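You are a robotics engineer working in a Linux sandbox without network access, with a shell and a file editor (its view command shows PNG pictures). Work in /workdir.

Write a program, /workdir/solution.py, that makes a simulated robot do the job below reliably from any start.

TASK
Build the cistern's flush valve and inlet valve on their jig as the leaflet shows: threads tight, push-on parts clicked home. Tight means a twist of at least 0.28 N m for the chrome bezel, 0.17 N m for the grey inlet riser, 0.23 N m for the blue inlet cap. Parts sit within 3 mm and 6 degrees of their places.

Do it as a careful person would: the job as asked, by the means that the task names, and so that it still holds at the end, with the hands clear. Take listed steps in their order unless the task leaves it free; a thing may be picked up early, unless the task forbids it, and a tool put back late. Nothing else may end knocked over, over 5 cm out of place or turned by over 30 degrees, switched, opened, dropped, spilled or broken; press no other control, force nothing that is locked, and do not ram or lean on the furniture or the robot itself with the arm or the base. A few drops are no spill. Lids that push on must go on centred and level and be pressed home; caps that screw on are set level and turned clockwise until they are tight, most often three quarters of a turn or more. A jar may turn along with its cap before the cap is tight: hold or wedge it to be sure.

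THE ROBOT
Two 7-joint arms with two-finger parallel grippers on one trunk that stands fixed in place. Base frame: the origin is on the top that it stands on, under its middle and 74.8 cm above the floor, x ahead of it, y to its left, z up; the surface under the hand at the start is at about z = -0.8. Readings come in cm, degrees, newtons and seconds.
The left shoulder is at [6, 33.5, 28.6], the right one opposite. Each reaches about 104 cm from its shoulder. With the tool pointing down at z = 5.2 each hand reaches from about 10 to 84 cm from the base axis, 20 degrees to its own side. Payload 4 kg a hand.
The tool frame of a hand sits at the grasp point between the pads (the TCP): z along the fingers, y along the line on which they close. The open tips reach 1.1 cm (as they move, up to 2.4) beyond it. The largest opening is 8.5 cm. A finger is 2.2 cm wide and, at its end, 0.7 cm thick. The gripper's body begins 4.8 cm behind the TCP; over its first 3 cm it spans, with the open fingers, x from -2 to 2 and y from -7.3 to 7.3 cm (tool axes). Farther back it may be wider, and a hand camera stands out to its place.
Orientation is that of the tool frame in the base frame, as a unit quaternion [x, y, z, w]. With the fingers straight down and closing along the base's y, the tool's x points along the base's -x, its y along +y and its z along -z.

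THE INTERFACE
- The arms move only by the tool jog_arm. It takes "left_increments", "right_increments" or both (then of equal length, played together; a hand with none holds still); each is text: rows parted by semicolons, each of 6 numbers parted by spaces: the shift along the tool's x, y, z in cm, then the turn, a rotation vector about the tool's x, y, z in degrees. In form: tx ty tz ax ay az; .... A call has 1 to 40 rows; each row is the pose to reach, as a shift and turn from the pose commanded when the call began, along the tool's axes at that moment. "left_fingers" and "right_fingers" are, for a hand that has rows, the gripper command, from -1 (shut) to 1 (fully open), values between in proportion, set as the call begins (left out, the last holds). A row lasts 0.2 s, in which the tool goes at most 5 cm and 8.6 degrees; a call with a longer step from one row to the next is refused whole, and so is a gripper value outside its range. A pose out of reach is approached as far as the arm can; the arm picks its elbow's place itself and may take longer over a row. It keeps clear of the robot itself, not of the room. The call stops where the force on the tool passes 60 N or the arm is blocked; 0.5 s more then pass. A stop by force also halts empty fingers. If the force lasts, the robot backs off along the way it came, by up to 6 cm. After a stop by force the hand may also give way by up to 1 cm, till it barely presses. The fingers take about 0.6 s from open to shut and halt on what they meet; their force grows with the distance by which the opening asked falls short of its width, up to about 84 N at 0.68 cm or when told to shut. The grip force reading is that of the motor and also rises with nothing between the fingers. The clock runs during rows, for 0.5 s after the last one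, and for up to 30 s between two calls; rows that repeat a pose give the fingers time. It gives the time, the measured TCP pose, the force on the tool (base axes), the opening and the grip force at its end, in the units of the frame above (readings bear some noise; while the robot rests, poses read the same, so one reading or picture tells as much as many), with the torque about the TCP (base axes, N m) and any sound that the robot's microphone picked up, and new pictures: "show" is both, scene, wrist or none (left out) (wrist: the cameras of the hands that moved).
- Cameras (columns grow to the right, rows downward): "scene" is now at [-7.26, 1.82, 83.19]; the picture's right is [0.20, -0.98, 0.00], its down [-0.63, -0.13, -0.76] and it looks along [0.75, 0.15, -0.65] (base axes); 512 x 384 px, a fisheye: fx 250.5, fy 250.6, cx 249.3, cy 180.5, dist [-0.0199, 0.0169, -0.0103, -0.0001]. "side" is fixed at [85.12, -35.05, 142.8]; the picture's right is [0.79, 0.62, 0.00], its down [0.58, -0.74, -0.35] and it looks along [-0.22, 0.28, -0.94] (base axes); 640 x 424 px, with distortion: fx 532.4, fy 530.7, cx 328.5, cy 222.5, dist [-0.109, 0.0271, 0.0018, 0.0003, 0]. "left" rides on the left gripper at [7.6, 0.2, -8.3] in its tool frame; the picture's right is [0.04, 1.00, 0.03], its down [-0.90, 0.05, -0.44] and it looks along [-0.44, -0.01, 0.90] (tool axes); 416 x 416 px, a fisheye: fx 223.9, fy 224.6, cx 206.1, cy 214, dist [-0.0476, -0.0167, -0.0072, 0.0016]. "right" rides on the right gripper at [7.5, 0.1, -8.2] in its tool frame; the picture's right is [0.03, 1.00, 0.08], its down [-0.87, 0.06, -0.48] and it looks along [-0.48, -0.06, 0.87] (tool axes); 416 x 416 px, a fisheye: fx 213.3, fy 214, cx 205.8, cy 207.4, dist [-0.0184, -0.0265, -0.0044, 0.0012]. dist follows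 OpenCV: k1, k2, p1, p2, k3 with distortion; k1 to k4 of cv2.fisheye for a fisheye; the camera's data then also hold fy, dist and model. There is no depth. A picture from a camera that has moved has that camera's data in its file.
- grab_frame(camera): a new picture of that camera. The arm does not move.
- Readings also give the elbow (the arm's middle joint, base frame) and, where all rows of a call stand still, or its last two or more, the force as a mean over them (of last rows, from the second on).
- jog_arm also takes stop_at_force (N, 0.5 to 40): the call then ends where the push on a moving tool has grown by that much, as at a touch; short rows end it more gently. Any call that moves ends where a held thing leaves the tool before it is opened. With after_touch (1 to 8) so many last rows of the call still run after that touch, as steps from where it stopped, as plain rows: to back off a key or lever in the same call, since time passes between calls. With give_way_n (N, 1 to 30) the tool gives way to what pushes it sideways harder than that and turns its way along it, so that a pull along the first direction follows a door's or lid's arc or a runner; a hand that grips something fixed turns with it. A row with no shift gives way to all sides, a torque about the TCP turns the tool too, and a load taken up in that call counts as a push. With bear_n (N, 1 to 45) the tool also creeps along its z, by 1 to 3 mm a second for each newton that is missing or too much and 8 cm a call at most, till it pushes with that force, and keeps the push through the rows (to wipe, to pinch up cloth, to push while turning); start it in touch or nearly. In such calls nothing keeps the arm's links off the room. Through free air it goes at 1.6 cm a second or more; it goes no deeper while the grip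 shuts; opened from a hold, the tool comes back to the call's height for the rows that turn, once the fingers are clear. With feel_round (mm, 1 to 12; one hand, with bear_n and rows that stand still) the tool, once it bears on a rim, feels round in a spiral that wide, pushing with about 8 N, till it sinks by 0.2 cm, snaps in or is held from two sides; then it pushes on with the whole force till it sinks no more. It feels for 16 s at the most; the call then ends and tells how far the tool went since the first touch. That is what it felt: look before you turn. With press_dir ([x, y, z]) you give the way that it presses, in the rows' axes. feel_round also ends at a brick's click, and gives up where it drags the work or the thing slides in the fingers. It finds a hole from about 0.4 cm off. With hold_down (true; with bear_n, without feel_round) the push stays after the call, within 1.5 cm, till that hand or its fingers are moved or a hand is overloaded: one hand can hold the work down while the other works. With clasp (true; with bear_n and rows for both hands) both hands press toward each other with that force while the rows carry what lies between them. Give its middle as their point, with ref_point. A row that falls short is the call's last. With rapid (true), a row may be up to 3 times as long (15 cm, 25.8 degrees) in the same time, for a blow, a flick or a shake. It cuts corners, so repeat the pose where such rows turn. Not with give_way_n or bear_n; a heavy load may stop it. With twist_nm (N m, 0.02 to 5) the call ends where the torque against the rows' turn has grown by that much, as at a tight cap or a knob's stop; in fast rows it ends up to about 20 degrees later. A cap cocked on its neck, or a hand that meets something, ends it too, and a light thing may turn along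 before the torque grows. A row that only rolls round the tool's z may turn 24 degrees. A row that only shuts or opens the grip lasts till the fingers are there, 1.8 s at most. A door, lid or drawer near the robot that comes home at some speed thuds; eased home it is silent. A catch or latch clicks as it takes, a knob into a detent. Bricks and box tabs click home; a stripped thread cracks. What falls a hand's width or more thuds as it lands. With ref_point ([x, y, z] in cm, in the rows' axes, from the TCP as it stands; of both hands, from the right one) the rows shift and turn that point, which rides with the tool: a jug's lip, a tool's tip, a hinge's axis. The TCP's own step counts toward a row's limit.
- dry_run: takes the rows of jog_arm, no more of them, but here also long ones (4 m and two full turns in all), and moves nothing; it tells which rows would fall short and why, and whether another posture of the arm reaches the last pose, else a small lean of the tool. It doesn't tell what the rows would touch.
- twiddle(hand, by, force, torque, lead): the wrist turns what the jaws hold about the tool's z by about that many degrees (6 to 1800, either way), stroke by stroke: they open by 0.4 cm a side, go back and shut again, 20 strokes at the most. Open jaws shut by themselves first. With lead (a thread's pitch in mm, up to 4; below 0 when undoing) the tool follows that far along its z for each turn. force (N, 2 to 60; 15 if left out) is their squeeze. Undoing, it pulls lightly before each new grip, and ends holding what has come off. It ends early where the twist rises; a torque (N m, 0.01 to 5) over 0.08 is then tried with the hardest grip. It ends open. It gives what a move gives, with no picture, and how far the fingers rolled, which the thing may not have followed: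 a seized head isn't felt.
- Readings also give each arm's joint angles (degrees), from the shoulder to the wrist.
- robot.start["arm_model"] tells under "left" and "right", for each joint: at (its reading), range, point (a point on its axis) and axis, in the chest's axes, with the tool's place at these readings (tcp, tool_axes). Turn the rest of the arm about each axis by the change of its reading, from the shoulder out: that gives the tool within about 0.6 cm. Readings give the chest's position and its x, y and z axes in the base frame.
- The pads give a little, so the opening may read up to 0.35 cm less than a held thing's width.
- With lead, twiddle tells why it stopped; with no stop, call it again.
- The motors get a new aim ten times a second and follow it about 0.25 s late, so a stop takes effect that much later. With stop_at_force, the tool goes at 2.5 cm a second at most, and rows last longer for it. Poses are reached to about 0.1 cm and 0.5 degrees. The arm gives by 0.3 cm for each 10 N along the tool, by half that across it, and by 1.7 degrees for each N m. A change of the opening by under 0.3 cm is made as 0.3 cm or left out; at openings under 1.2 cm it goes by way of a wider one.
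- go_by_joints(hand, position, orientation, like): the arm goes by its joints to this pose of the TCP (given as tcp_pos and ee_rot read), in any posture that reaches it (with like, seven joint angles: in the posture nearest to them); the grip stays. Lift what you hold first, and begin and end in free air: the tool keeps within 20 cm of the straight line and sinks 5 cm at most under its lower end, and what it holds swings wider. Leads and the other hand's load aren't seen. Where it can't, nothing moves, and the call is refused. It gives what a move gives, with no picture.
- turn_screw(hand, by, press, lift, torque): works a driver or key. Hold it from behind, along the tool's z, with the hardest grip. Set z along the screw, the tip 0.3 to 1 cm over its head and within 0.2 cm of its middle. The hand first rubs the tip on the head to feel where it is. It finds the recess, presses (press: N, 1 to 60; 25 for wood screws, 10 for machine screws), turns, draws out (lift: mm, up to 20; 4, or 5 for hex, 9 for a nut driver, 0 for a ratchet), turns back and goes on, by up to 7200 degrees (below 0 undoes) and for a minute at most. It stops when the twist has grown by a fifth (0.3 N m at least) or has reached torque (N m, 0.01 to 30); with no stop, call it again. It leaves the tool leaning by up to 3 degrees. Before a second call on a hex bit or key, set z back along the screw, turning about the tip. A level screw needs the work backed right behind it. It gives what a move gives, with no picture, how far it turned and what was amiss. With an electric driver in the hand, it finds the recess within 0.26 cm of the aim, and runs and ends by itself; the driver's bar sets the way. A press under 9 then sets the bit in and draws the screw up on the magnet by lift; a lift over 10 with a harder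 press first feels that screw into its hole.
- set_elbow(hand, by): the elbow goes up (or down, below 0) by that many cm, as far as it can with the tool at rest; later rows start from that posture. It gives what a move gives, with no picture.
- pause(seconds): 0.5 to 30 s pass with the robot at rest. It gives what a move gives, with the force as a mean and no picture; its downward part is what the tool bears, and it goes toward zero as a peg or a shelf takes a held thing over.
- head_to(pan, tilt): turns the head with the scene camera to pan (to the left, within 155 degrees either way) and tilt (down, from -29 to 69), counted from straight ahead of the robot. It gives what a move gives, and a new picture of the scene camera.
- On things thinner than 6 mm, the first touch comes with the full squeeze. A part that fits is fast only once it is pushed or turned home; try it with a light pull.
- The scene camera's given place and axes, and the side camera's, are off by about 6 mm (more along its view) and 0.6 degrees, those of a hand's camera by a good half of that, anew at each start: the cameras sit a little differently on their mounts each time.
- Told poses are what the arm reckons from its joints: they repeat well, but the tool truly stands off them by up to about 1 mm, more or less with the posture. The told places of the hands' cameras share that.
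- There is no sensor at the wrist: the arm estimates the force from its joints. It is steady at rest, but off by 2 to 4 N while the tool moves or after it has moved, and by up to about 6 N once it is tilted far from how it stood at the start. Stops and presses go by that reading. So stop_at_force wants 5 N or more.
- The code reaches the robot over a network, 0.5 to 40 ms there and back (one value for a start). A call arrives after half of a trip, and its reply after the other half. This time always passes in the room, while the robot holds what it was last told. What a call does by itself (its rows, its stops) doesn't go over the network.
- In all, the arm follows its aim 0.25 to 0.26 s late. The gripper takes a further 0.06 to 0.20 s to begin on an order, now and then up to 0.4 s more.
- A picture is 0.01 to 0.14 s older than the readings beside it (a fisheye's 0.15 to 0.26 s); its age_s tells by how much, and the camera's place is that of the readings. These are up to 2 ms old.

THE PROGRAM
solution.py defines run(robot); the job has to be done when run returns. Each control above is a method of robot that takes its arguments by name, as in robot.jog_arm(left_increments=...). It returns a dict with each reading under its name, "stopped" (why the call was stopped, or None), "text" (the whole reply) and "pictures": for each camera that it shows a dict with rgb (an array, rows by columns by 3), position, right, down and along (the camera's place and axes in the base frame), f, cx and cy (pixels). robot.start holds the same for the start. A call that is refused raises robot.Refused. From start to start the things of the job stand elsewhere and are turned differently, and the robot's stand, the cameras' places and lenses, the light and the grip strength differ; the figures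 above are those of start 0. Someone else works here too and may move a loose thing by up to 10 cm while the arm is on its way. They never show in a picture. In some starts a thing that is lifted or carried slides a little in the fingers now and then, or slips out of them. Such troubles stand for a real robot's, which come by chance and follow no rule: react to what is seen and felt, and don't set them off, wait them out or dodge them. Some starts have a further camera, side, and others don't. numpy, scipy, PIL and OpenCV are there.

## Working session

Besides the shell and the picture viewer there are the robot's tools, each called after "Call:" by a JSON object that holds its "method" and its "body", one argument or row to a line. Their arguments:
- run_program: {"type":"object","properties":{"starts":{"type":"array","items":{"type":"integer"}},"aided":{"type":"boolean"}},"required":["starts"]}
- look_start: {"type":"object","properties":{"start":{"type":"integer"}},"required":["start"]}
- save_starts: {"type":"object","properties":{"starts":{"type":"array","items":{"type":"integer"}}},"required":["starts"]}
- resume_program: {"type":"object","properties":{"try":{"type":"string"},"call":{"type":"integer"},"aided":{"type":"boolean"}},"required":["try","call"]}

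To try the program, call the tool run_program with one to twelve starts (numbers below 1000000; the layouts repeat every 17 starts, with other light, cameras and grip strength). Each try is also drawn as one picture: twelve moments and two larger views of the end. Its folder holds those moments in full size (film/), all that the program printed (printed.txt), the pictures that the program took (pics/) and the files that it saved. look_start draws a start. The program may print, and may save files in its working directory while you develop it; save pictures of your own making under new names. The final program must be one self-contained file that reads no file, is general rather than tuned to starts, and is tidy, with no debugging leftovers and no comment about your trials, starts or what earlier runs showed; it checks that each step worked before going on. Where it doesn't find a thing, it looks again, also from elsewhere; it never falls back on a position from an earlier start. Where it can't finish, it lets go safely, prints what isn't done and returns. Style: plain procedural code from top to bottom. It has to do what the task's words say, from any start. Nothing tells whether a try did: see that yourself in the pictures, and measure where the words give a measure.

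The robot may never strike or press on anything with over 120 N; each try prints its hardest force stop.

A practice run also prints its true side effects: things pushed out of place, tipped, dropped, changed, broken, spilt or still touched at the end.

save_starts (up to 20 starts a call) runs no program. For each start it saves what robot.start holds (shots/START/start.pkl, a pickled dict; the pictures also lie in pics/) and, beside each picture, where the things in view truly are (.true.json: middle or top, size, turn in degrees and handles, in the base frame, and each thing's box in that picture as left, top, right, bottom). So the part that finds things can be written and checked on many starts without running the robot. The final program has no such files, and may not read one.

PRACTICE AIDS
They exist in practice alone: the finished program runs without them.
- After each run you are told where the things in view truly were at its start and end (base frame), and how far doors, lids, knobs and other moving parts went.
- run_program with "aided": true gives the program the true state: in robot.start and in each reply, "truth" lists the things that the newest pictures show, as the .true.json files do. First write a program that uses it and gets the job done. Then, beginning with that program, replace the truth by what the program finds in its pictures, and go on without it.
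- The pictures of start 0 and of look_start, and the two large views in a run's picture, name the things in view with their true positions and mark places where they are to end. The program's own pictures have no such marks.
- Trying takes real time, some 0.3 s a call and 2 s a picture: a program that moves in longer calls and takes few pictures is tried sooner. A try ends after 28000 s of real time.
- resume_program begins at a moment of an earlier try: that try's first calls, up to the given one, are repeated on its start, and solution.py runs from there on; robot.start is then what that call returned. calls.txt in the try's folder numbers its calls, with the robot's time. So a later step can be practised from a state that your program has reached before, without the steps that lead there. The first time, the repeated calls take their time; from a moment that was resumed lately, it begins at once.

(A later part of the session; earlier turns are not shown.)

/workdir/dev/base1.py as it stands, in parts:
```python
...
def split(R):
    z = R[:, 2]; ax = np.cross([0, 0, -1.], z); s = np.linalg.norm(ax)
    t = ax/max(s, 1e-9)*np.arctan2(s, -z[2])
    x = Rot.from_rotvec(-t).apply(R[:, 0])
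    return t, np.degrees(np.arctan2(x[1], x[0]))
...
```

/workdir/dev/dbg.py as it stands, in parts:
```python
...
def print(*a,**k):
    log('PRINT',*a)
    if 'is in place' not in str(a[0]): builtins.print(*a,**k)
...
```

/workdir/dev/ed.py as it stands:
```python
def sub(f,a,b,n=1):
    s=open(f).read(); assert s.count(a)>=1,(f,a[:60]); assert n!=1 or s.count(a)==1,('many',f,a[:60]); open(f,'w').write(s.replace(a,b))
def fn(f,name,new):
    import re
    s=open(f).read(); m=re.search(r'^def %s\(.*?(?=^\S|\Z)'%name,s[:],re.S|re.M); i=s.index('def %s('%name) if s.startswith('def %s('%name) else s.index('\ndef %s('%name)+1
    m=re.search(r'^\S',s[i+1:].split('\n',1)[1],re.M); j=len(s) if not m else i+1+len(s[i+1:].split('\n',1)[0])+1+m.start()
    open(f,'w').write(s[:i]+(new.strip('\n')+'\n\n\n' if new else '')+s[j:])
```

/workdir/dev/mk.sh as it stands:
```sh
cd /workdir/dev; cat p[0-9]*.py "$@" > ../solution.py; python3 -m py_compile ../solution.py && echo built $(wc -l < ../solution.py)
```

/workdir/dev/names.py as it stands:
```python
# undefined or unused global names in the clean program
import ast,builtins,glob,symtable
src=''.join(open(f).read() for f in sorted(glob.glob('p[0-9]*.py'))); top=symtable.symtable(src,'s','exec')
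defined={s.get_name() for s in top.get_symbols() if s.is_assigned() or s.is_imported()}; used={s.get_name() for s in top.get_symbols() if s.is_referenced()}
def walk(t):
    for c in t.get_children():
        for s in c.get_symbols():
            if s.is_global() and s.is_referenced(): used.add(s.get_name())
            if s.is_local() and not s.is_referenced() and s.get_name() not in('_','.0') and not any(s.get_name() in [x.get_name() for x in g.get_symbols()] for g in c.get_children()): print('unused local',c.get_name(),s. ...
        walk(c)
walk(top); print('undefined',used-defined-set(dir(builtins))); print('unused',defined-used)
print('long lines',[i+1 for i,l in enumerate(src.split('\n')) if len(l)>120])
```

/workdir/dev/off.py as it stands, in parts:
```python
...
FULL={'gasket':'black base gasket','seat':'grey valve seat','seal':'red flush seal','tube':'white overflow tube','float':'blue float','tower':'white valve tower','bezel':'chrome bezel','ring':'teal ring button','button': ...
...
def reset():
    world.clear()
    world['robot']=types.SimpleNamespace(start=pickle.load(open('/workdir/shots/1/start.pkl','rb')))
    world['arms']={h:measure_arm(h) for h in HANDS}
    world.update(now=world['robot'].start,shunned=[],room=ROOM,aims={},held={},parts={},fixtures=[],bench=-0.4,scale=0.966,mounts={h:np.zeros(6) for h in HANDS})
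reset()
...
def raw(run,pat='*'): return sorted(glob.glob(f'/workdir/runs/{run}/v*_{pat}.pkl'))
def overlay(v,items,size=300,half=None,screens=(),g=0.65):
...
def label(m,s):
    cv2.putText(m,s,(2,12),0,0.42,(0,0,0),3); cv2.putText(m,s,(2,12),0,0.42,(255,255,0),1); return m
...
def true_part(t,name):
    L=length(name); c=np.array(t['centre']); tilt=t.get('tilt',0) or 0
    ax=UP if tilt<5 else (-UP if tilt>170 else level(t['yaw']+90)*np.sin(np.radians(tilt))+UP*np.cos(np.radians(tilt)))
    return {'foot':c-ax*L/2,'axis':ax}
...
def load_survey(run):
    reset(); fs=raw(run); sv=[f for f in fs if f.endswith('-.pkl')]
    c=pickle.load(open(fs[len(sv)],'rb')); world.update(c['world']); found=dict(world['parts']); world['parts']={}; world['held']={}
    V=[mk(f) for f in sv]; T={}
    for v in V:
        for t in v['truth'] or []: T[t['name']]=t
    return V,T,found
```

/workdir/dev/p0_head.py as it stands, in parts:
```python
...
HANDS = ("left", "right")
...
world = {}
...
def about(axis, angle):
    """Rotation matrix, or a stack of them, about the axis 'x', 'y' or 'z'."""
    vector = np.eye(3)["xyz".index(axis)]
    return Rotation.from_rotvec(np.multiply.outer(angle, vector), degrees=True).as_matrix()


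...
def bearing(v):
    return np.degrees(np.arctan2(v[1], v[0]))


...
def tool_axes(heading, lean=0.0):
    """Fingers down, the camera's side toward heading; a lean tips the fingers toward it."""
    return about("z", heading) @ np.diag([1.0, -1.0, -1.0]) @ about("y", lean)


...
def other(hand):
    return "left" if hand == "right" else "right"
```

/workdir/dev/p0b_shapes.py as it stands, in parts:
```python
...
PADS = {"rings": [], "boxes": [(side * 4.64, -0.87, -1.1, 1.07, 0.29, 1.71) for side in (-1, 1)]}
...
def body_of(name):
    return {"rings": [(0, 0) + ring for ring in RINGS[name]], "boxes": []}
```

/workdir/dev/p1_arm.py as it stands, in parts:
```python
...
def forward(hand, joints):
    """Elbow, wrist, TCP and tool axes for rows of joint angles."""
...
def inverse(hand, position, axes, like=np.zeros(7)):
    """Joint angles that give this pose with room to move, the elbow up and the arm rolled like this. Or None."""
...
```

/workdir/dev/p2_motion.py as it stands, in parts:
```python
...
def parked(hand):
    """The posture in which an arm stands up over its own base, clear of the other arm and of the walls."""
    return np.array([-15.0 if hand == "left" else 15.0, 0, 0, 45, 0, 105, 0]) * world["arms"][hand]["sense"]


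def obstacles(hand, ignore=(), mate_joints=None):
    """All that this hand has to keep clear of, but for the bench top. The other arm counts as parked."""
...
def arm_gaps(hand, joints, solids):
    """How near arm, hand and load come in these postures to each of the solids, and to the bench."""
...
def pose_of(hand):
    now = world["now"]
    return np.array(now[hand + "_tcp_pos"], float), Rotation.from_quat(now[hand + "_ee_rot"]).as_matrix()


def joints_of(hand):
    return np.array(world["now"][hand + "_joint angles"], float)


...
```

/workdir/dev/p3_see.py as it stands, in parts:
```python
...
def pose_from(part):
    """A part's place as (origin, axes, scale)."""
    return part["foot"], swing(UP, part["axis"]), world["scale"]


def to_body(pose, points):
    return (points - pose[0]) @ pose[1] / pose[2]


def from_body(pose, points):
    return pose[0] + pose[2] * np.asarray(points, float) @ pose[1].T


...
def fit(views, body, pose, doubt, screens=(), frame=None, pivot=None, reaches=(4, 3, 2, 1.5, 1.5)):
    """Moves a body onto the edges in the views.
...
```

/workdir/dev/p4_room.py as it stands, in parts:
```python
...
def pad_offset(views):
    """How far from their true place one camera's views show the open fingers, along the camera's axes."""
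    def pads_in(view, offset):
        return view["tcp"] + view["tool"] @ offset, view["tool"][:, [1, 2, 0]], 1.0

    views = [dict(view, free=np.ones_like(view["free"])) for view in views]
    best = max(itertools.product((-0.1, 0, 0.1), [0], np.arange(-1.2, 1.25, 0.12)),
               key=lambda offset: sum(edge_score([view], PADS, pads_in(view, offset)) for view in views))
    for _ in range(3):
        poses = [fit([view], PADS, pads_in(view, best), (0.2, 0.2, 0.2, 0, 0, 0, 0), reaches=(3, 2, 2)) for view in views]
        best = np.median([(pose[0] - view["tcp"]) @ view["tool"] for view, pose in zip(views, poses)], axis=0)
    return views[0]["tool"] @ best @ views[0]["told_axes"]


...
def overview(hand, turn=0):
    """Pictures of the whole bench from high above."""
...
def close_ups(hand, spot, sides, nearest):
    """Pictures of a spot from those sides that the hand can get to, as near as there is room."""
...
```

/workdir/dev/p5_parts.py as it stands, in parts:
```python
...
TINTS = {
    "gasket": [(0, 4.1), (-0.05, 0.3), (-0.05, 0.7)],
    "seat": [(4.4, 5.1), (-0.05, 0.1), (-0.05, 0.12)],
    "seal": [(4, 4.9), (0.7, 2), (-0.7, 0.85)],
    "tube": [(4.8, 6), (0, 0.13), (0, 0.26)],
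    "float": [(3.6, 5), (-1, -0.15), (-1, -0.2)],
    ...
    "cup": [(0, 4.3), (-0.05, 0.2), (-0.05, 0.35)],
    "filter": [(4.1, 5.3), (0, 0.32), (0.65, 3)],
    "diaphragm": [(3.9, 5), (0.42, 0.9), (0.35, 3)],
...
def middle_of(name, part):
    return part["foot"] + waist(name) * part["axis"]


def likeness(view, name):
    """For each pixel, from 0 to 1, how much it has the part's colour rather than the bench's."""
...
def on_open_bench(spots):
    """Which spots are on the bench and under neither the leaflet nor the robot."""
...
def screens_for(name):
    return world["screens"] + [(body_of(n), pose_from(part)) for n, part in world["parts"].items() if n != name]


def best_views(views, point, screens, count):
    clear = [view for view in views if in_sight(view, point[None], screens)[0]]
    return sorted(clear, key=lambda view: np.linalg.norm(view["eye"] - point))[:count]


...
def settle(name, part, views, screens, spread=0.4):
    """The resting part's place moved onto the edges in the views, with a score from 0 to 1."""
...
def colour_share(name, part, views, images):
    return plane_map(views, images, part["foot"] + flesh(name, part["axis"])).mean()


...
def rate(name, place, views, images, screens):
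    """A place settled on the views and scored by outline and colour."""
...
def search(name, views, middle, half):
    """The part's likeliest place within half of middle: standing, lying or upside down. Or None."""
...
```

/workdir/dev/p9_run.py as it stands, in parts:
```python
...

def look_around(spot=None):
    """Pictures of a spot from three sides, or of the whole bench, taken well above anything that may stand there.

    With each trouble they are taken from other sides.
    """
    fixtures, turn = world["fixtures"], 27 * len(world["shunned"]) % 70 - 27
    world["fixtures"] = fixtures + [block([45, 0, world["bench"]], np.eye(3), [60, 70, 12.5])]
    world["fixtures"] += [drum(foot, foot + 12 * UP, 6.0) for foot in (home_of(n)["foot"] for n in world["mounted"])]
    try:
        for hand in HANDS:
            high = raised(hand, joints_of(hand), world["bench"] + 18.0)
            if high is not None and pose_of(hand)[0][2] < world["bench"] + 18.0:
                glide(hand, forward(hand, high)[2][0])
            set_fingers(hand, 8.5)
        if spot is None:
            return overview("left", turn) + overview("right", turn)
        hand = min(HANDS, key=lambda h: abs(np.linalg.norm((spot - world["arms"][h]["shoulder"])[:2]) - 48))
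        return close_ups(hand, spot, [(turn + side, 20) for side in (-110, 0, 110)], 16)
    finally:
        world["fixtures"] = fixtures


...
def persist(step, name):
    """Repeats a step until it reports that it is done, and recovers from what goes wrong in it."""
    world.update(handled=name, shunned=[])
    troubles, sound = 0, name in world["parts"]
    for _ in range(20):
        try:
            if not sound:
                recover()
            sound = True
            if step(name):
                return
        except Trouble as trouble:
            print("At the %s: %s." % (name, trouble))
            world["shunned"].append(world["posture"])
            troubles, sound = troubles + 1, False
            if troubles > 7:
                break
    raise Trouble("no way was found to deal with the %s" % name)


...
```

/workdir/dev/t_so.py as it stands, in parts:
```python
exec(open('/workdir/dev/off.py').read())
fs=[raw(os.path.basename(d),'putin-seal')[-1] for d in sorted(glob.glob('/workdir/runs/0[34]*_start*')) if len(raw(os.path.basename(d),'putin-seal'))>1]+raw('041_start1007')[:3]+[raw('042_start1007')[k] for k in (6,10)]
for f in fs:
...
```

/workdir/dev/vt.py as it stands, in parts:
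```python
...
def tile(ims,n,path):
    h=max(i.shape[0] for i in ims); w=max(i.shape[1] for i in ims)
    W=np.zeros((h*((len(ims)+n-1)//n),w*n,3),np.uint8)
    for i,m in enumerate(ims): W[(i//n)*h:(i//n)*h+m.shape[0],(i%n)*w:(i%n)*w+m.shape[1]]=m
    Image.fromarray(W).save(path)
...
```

```bash
cd /workdir/dev; export OMP_NUM_THREADS=1 OPENBLAS_NUM_THREADS=1; cat > t_la.py <<'E'
# look_around from random places of a hand, with a kinematic stand-in for the robot
exec(open('/workdir/dev/off.py').read())
def put(hand,q,width=None):
    _,_,p,R=forward(hand,q); n=world['now']=dict(world['now'])
    n[hand+'_joint angles']=list(q); n[hand+'_tcp_pos']=p[0]; n[hand+'_ee_rot']=Rotation.from_matrix(R[0]).as_quat(); world['aims'][hand]=None
def go_joints(hand,goal): put(hand,goal)
def glide(hand,position,axes=None,**k):
    q=inverse(hand,position,pose_of(hand)[1],joints_of(hand))
    if q is not None: put(hand,q)
def set_fingers(hand,w): world['now']=dict(world['now'],**{hand+'_width':w})
def look(hand): return hand
_route=route
def route(hand,goal):
    try: _route(hand,goal)
    except Trouble as t: why.append(hand[0]+('P' if np.allclose(goal,parked(hand)) else 'T')); raise
def load(f):
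    c=pickle.load(open(f,'rb')); world.update(c['world']); world['now']=c['read']; world['held']={}; world['aims']={}; world['shunned']=[np.zeros(7)]; world['fixtures']=world['fixtures'][:18]
if len(sys.argv)<2:
    load(raw('040_start1010')[-1]); R=pose_of('right')[1]; why=[]
    for h in (0,20,40):
        put('right',inverse('right',np.array([64.04,0.52,23.3]),about('z',h)@R)); print(look_around(np.array([64.5,0.5,world['bench']])),why[:9]); why=[]
else:
    rng=np.random.default_rng(int(sys.argv[1])); t0=time.time(); out=[]
    fs=[raw(os.path.basename(d),'pick-diaphragm') for d in sorted(glob.glob('/workdir/runs/0[34]*_start*'))]; fs=[f[-1] for f in fs if f]
    while time.time()-t0<float(sys.argv[2]):
        f=fs[rng.integers(len(fs))]; load(f); hand=HANDS[rng.integers(2)]; put(other(hand),parked(other(hand)))
        p=from_body(world['jig'],[rng.normal()*20,rng.uniform(-30,18),rng.uniform(4,30)]); q=inverse(hand,p,tool_axes(rng.uniform(0,360),rng.choice([0,0,25,45])))
        if q is None or arm_gaps(hand,q,obstacles(hand)).min()<0.8 or not on_open_bench(p): continue
        put(hand,q); why=[]; v=look_around(np.r_[p[:2],world['bench']]); out.append(len(v))
        if len(v)<2: print(f.split('/')[3],hand,to_body(world['jig'],p),v,len(why),set(why),flush=True)
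    print(np.bincount(out))
E
python3 t_la.py; python3 t_la.py 1 150 > /tmp/a.txt & python3 t_la.py 2 150; wait; cat /tmp/a.txt
```

```text
[] []
[] []
[] []
040_start1010 left [ 4.86 -0.54 25.56] ['left'] 0 set()
032_start180 left [-48.68  -0.23  17.1 ] ['right'] 0 set()
030_start4 right [-0.87 -8.56 24.92] ['right'] 1 {'rT'}
040_start1010 right [ 9.34 -5.09 16.24] [] 0 set()
033_start201 left [-42.13 -23.62  21.86] ['left'] 0 set()
032_start186 left [ 5.79 -8.68 11.16] ['left'] 0 set()
040_start1012 right [ 26.62 -14.96  28.4 ] ['left'] 1 {'lT'}
040_start1012 left [ 7.73  4.91 22.79] ['left'] 3 {'lT'}
032_start179 left [13.94  3.29 17.39] ['left'] 4 {'lT'}
[  1   8  16 167]
033_start197 right [-11.27   2.39  18.83] ['right'] 0 set()
033_start197 left [-27.75 -12.22  12.5 ] ['left'] 0 set()
032_start173 right [14.61 -0.75 25.75] ['left'] 0 set()
032_start178 right [-0.76  2.31 21.03] ['left'] 0 set()
032_start173 right [-18.72   6.41  22.35] [] 27 {'rP'}
033_start197 left [-31.74 -23.75  15.88] ['left'] 0 set()
040_start1013 left [-27.86   0.15  13.05] ['right'] 0 set()
032_start179 right [ 34.23 -18.34  27.16] ['left'] 0 set()
033_start199 right [-34.45  13.92   4.2 ] ['right'] 0 set()
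[  1   8  13 146]
```

```bash
cd /workdir/dev; export OMP_NUM_THREADS=1 OPENBLAS_NUM_THREADS=1; python3 - <<'E'
from ed import *
sub('p9_run.py','''        if spot is None:
            return overview("left", turn) + overview("right", turn)
        hand = min(HANDS, key=lambda h: abs(np.linalg.norm((spot - world["arms"][h]["shoulder"])[:2]) - 48))
        return close_ups(hand, spot, [(turn + side, 20) for side in (-110, 0, 110)], 16)
''','''        views = [] if spot is None else views_of(spot, turn)
        return views if len(views) > 1 else views + overview("left", turn) + overview("right", turn)
''')
sub('p9_run.py','''def look_around(''','''def views_of(spot, turn):
    """Pictures of a spot from three sides by the handier arm; where room is short, from other sides or the other arm."""
    hands = sorted(HANDS, key=lambda hand: abs(np.linalg.norm((spot - world["arms"][hand]["shoulder"])[:2]) - 48))
    views = []
    for hand, sides in itertools.product(hands, ((-110, 0, 110), (-55, 55, 180))):
        if len(views) < 2:
            views += close_ups(hand, spot, [(turn + side, 20) for side in sides], 16)
    return views


def look_around(''')
sub('p9_run.py','"""Pictures of a spot from three sides, or of the whole bench,','"""Pictures of a spot or of the whole bench,')
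sub('p9_run.py','''    except Trouble as trouble:
        print("Stopped''','''    except Exception as trouble:
        print("Stopped''')
E
python3 t_la.py; python3 t_la.py 1 100 > /tmp/a.txt & python3 t_la.py 3 100; wait; cat /tmp/a.txt; python3 names.py; cat t_search.py
```

```text
['left', 'left'] []
['left', 'left'] []
['left', 'left'] []
[ 0  0  7 72]
unused local limb_balls elbow
unused local part_solids foot
unused local part_solids axis
unused local part_solids margin
unused local ways_between start
unused local ways_between goal
unused local ways_between side
unused local sidestep tcp
unused local sidestep axes
unused local route aside
unused local mask_gripper half
unused local mask_gripper tip
unused local outline half_x
unused local outline half_y
unused local nearest_edges along
unused local measure_wood grid
unused local border inset
unused local map_room stand
unused local screens_for name
unused local best_views screens
unused local lying_places tilt
unused local right_way_round top
unused local right_way_round inner
unused local entry_height boss
unused local plan_mounting foot
unused local plan_mounting solids
unused local free_spots balls
unused local free_spots solids
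unused local plan_setting_down solids
unused local plan_setting_down above
unused local parts_on solids
unused local parts_on drops
unused local stack_on boss
unused local sight_home top
unused local go_over load
unused local go_over solids
unused local go_over strokes
unused local go_over i
unused local views_of turn
undefined set()
unused {'run'}
long lines [879, 1935]
exec(open('/workdir/dev/off.py').read())
runs=sys.argv[2:] or list(R10)+[os.path.basename(d) for d in sorted(glob.glob('/workdir/runs/03[02]_*'))]
for i in runs[int(sys.argv[1])::2]:
    V,T=load10(i) if isinstance(i,int) else load_survey(i)[:2]; o=[]; t=time.time()
    for n in SEARCH_ORDER:
        f=search(n,V,world['jig'][0],55); c=np.array(T[FULL[n]]['centre']); tl=T[FULL[n]].get('tilt') or 0
        ok=f and np.linalg.norm(f['foot']+f['axis']*length(n)/2-c)<.4 and abs(angle_between(f['axis'],UP)-tl)<15
        if f: world['parts'][n]=f
        if not ok or f['score']<.46: o.append('%s%s %d'%('' if ok else '***',n[:4],f['score']*100 if f else 0)+('' if ok or not f else str(f['foot']+f['axis']*length(n)/2-c)))
    print(i,' '.join(o),'%.0fs'%(time.time()-t),flush=True)
    pickle.dump({k: v for k, v in world.items() if k not in ('robot', 'now')},open('/workdir/dev/wp%s.pkl'%i,'wb'))Traceback (most recent call last):
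  File "/workdir/dev/t_la.py", line 29, in <module>
    put(hand,q); why=[]; v=look_around(np.r_[p[:2],world['bench']]); out.append(len(v))
                           ~~~~~~~~~~~^^^^^^^^^^^^^^^^^^^^^^^^^^^^^
  File "/workdir/dev/p9_run.py", line 28, in look_around
    return views if len(views) > 1 else views + overview("left", turn) + overview("right", turn)
                                                ~~~~~~~~^^^^^^^^^^^^^^
  File "/workdir/dev/p4_room.py", line 191, in overview
    travel(hand, np.array([x, side * y, 34.0]), tool_axes(side * (heading + turn), lean))
    ~~~~~~^^^^^^^^^^^^^^^^^^^^^^^^^^^^^^^^^^^^^^^^^^^^^^^^^^^^^^^^^^^^^^^^^^^^^^^^^^^^^^^
  File "/workdir/dev/p2_motion.py", line 295, in travel
    route(hand, world["posture"])
    ~~~~~^^^^^^^^^^^^^^^^^^^^^^^^
  File "/workdir/dev/t_la.py", line 14, in route
    try: _route(hand,goal)
         ~~~~~~^^^^^^^^^^^
  File "/workdir/dev/p2_motion.py", line 273, in route
    raise Trouble("there is no clear way for the %s arm" % hand)
Trouble: there is no clear way for the left arm
```

```bash
cd /workdir/dev; export OMP_NUM_THREADS=1 OPENBLAS_NUM_THREADS=1; python3 - <<'E'
from ed import *
sub('p9_run.py','"""Pictures of a spot from three sides by the handier arm; where room is short, from other sides or the other arm."""','"""Pictures of a spot from three sides; where room is short, from other sides or by the other arm."""')
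sub('p4_room.py','''        poses = [fit([view], PADS, pads_in(view, best), (0.2, 0.2, 0.2, 0, 0, 0, 0), reaches=(3, 2, 2)) for view in views]
''','''        poses = [fit([v], PADS, pads_in(v, best), (0.2, 0.2, 0.2, 0, 0, 0, 0), reaches=(3, 2, 2)) for v in views]
''')
sub('t_la.py','''put(hand,q); why=[]; v=look_around(np.r_[p[:2],world['bench']]); out.append(len(v))''','''put(hand,q); why=[]
        try: v=look_around(np.r_[p[:2],world['bench']])
        except Trouble:
            v=[]; g=arm_gaps(hand,joints_of(hand),obstacles(hand)); print('STUCK',q,joints_of(hand),[(i,round(x,1)) for i,x in enumerate(g) if x<4],bearing(pose_of(hand)[1][:,0]@world['jig'][1]))
        out.append(len(v))''')
E
python3 t_la.py 1 100 > /tmp/a.txt & python3 t_la.py 2 200; wait; cat /tmp/a.txt
```

```text
[  0   0  30 216]
[ 0  0  7 72]
```

```bash
cd /workdir/dev; export OMP_NUM_THREADS=1 OPENBLAS_NUM_THREADS=1; python3 t_la.py 4 240 > /tmp/a.txt & python3 t_la.py 3 240; wait; cat /tmp/a.txt
```

```text
STUCK [ 44.15  64.48   0.    22.08   0.    93.45 146.18] [ 44.15  64.49   0.    21.91   0.    93.59 146.18] [] -10.03865223404934
040_start1013 left [-10.1   12.8   19.21] [] 45 {'lP', 'lT'}
[  1   0  21 112]
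[  0   0  13 131]
```

```bash
cd /workdir/dev; export OMP_NUM_THREADS=1 OPENBLAS_NUM_THREADS=1; R=$(cd ../runs; ls -d 032_* 033_*); timeout 570 python3 t_search.py 0 $R > /tmp/a.txt 2>&1 & timeout 570 python3 t_search.py 1 $R 2>&1; wait; cat /tmp/a.txt; sh mk.sh dbg.py; python3 names.py | tail -3
```

```text
032_start172  45s
032_start176 filt 38 66s
032_start179  40s
032_start181  41s
032_start183 ***filt 26[ 7.11 -8.21 -0.04] 49s
032_start186  47s
033_start188  38s
033_start191  47s
033_start193 filt 37 beze 45 55s
033_start197 filt 45 45s
033_start200 filt 30 50s
032_start170  42s
032_start173 filt 44 58s
032_start178 tube 40 52s
032_start180 filt 34 48s
032_start182  47s
032_start185 ***butt 34[ 0.76  0.5  -0.77] 42s
033_start187  43s
033_start189  53s
033_start192  45s
033_start194 filt 33 59s
033_start199  47s
built 2155
undefined set()
unused {'run'}
long lines []
```

```bash
cd /workdir/dev; export OMP_NUM_THREADS=1 OPENBLAS_NUM_THREADS=1; cat > t_f.py <<'E'
exec(open('/workdir/dev/off.py').read())
ims=[]
for run in sys.argv[1:]:
    V,T,_=load_survey(run); w=pickle.load(open('wp%s.pkl'%run,'rb')); world['parts']={n:p for n,p in w['parts'].items() if n not in ('filter','gasket','bezel')}
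    p=true_part(T[FULL['filter']],'filter'); sc=screens_for('filter'); near=best_views(V,middle_of('filter',p),sc,4); out=[]
    for tn in ([(4.4,5.3),(0.03,0.25),(0.6,3)],[(4.1,5.3),(0,0.32),(0.65,3)],[(4.1,5.3),(0,0.32),(0.55,3)]):
        TINTS['filter']=tn; im=[likeness(v,'filter') for v in V]; r=rate('filter',p,V,im,sc); f=search('filter',V,world['jig'][0],55)
        out.append('true %.2f share %.2f found %s'%(r['score'],colour_share('filter',r,V,im),f and '%.2f err %.1f'%(f['score'],np.linalg.norm(f['foot']-p['foot']))))
    print(run,'edge %.2f'%settle('filter',p,near,sc)['score'],' | '.join(out),flush=True)
    ims+=[label(overlay(v,[(body_of('filter'),pose_from(p))],size=200,half=22,g=0.9),run[9:]) for v in near[:2]]
tile(ims,8,'/tmp/t%s.png'%sys.argv[1][-1])
E
python3 t_f.py 032_start176 032_start183 033_start193 033_start197 > /tmp/a.txt & python3 t_f.py 033_start200 032_start173 032_start180 033_start194; wait; cat /tmp/a.txt; python3 -c "
import cv2,numpy as np; cv2.imwrite('/tmp/t.png',np.vstack([cv2.imread('/tmp/t6.png'),cv2.imread('/tmp/t0.png')]))"
```

```text
033_start200 edge 0.30 true 0.31 share 0.80 found 0.30 err 0.4 | true 0.32 share 0.88 found 0.31 err 0.4 | true 0.32 share 0.91 found 0.31 err 0.4
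032_start173 edge 0.41 true 0.41 share 0.70 found 0.42 err 0.1 | true 0.44 share 0.88 found 0.45 err 0.1 | true 0.44 share 0.89 found 0.45 err 0.1
032_start180 edge 0.36 true 0.33 share 0.53 found 0.33 err 0.1 | true 0.35 share 0.65 found 0.35 err 0.1 | true 0.35 share 0.65 found 0.35 err 0.1
033_start194 edge 0.31 true 0.33 share 0.93 found 0.34 err 0.1 | true 0.34 share 0.96 found 0.34 err 0.1 | true 0.34 share 0.97 found 0.34 err 0.1
032_start176 edge 0.35 true 0.37 share 0.92 found 0.38 err 0.1 | true 0.38 share 0.97 found 0.39 err 0.1 | true 0.38 share 0.98 found 0.39 err 0.1
032_start183 edge 0.22 true 0.20 share 0.54 found 0.28 err 1.0 | true 0.20 share 0.53 found 0.27 err 13.3 | true 0.20 share 0.58 found 0.29 err 1.0
033_start193 edge 0.32 true 0.34 share 0.89 found 0.37 err 0.1 | true 0.34 share 0.90 found 0.37 err 0.1 | true 0.35 share 0.92 found 0.38 err 0.1
033_start197 edge 0.45 true 0.45 share 0.75 found 0.44 err 0.1 | true 0.46 share 0.83 found 0.45 err 0.1 | true 0.46 share 0.83 found 0.45 err 0.1
```

View /tmp/t.png

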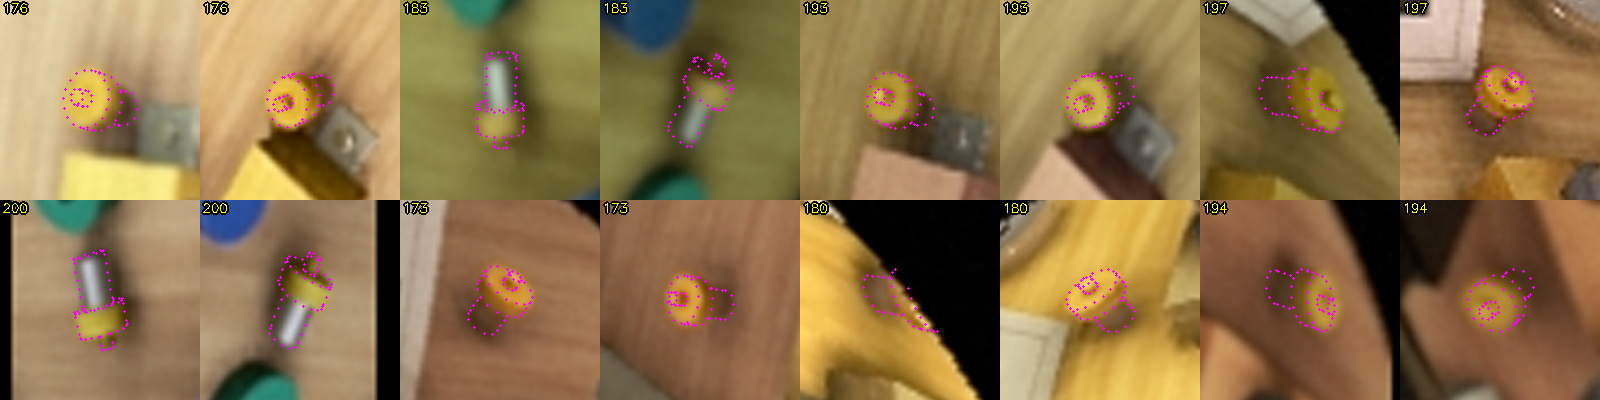

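```bash
cd /workdir/dev; sed -i 's/"filter": \[(4.1, 5.3), (0, 0.32), (0.65, 3)\]/"filter": [(4.1, 5.3), (0, 0.32), (0.55, 3)]/' p5_parts.py; grep -n '"filter": \[(4' p5_parts.py; sh mk.sh dbg.py
```

```text
17:    "filter": [(4.1, 5.3), (0, 0.32), (0.55, 3)],
built 2155
```

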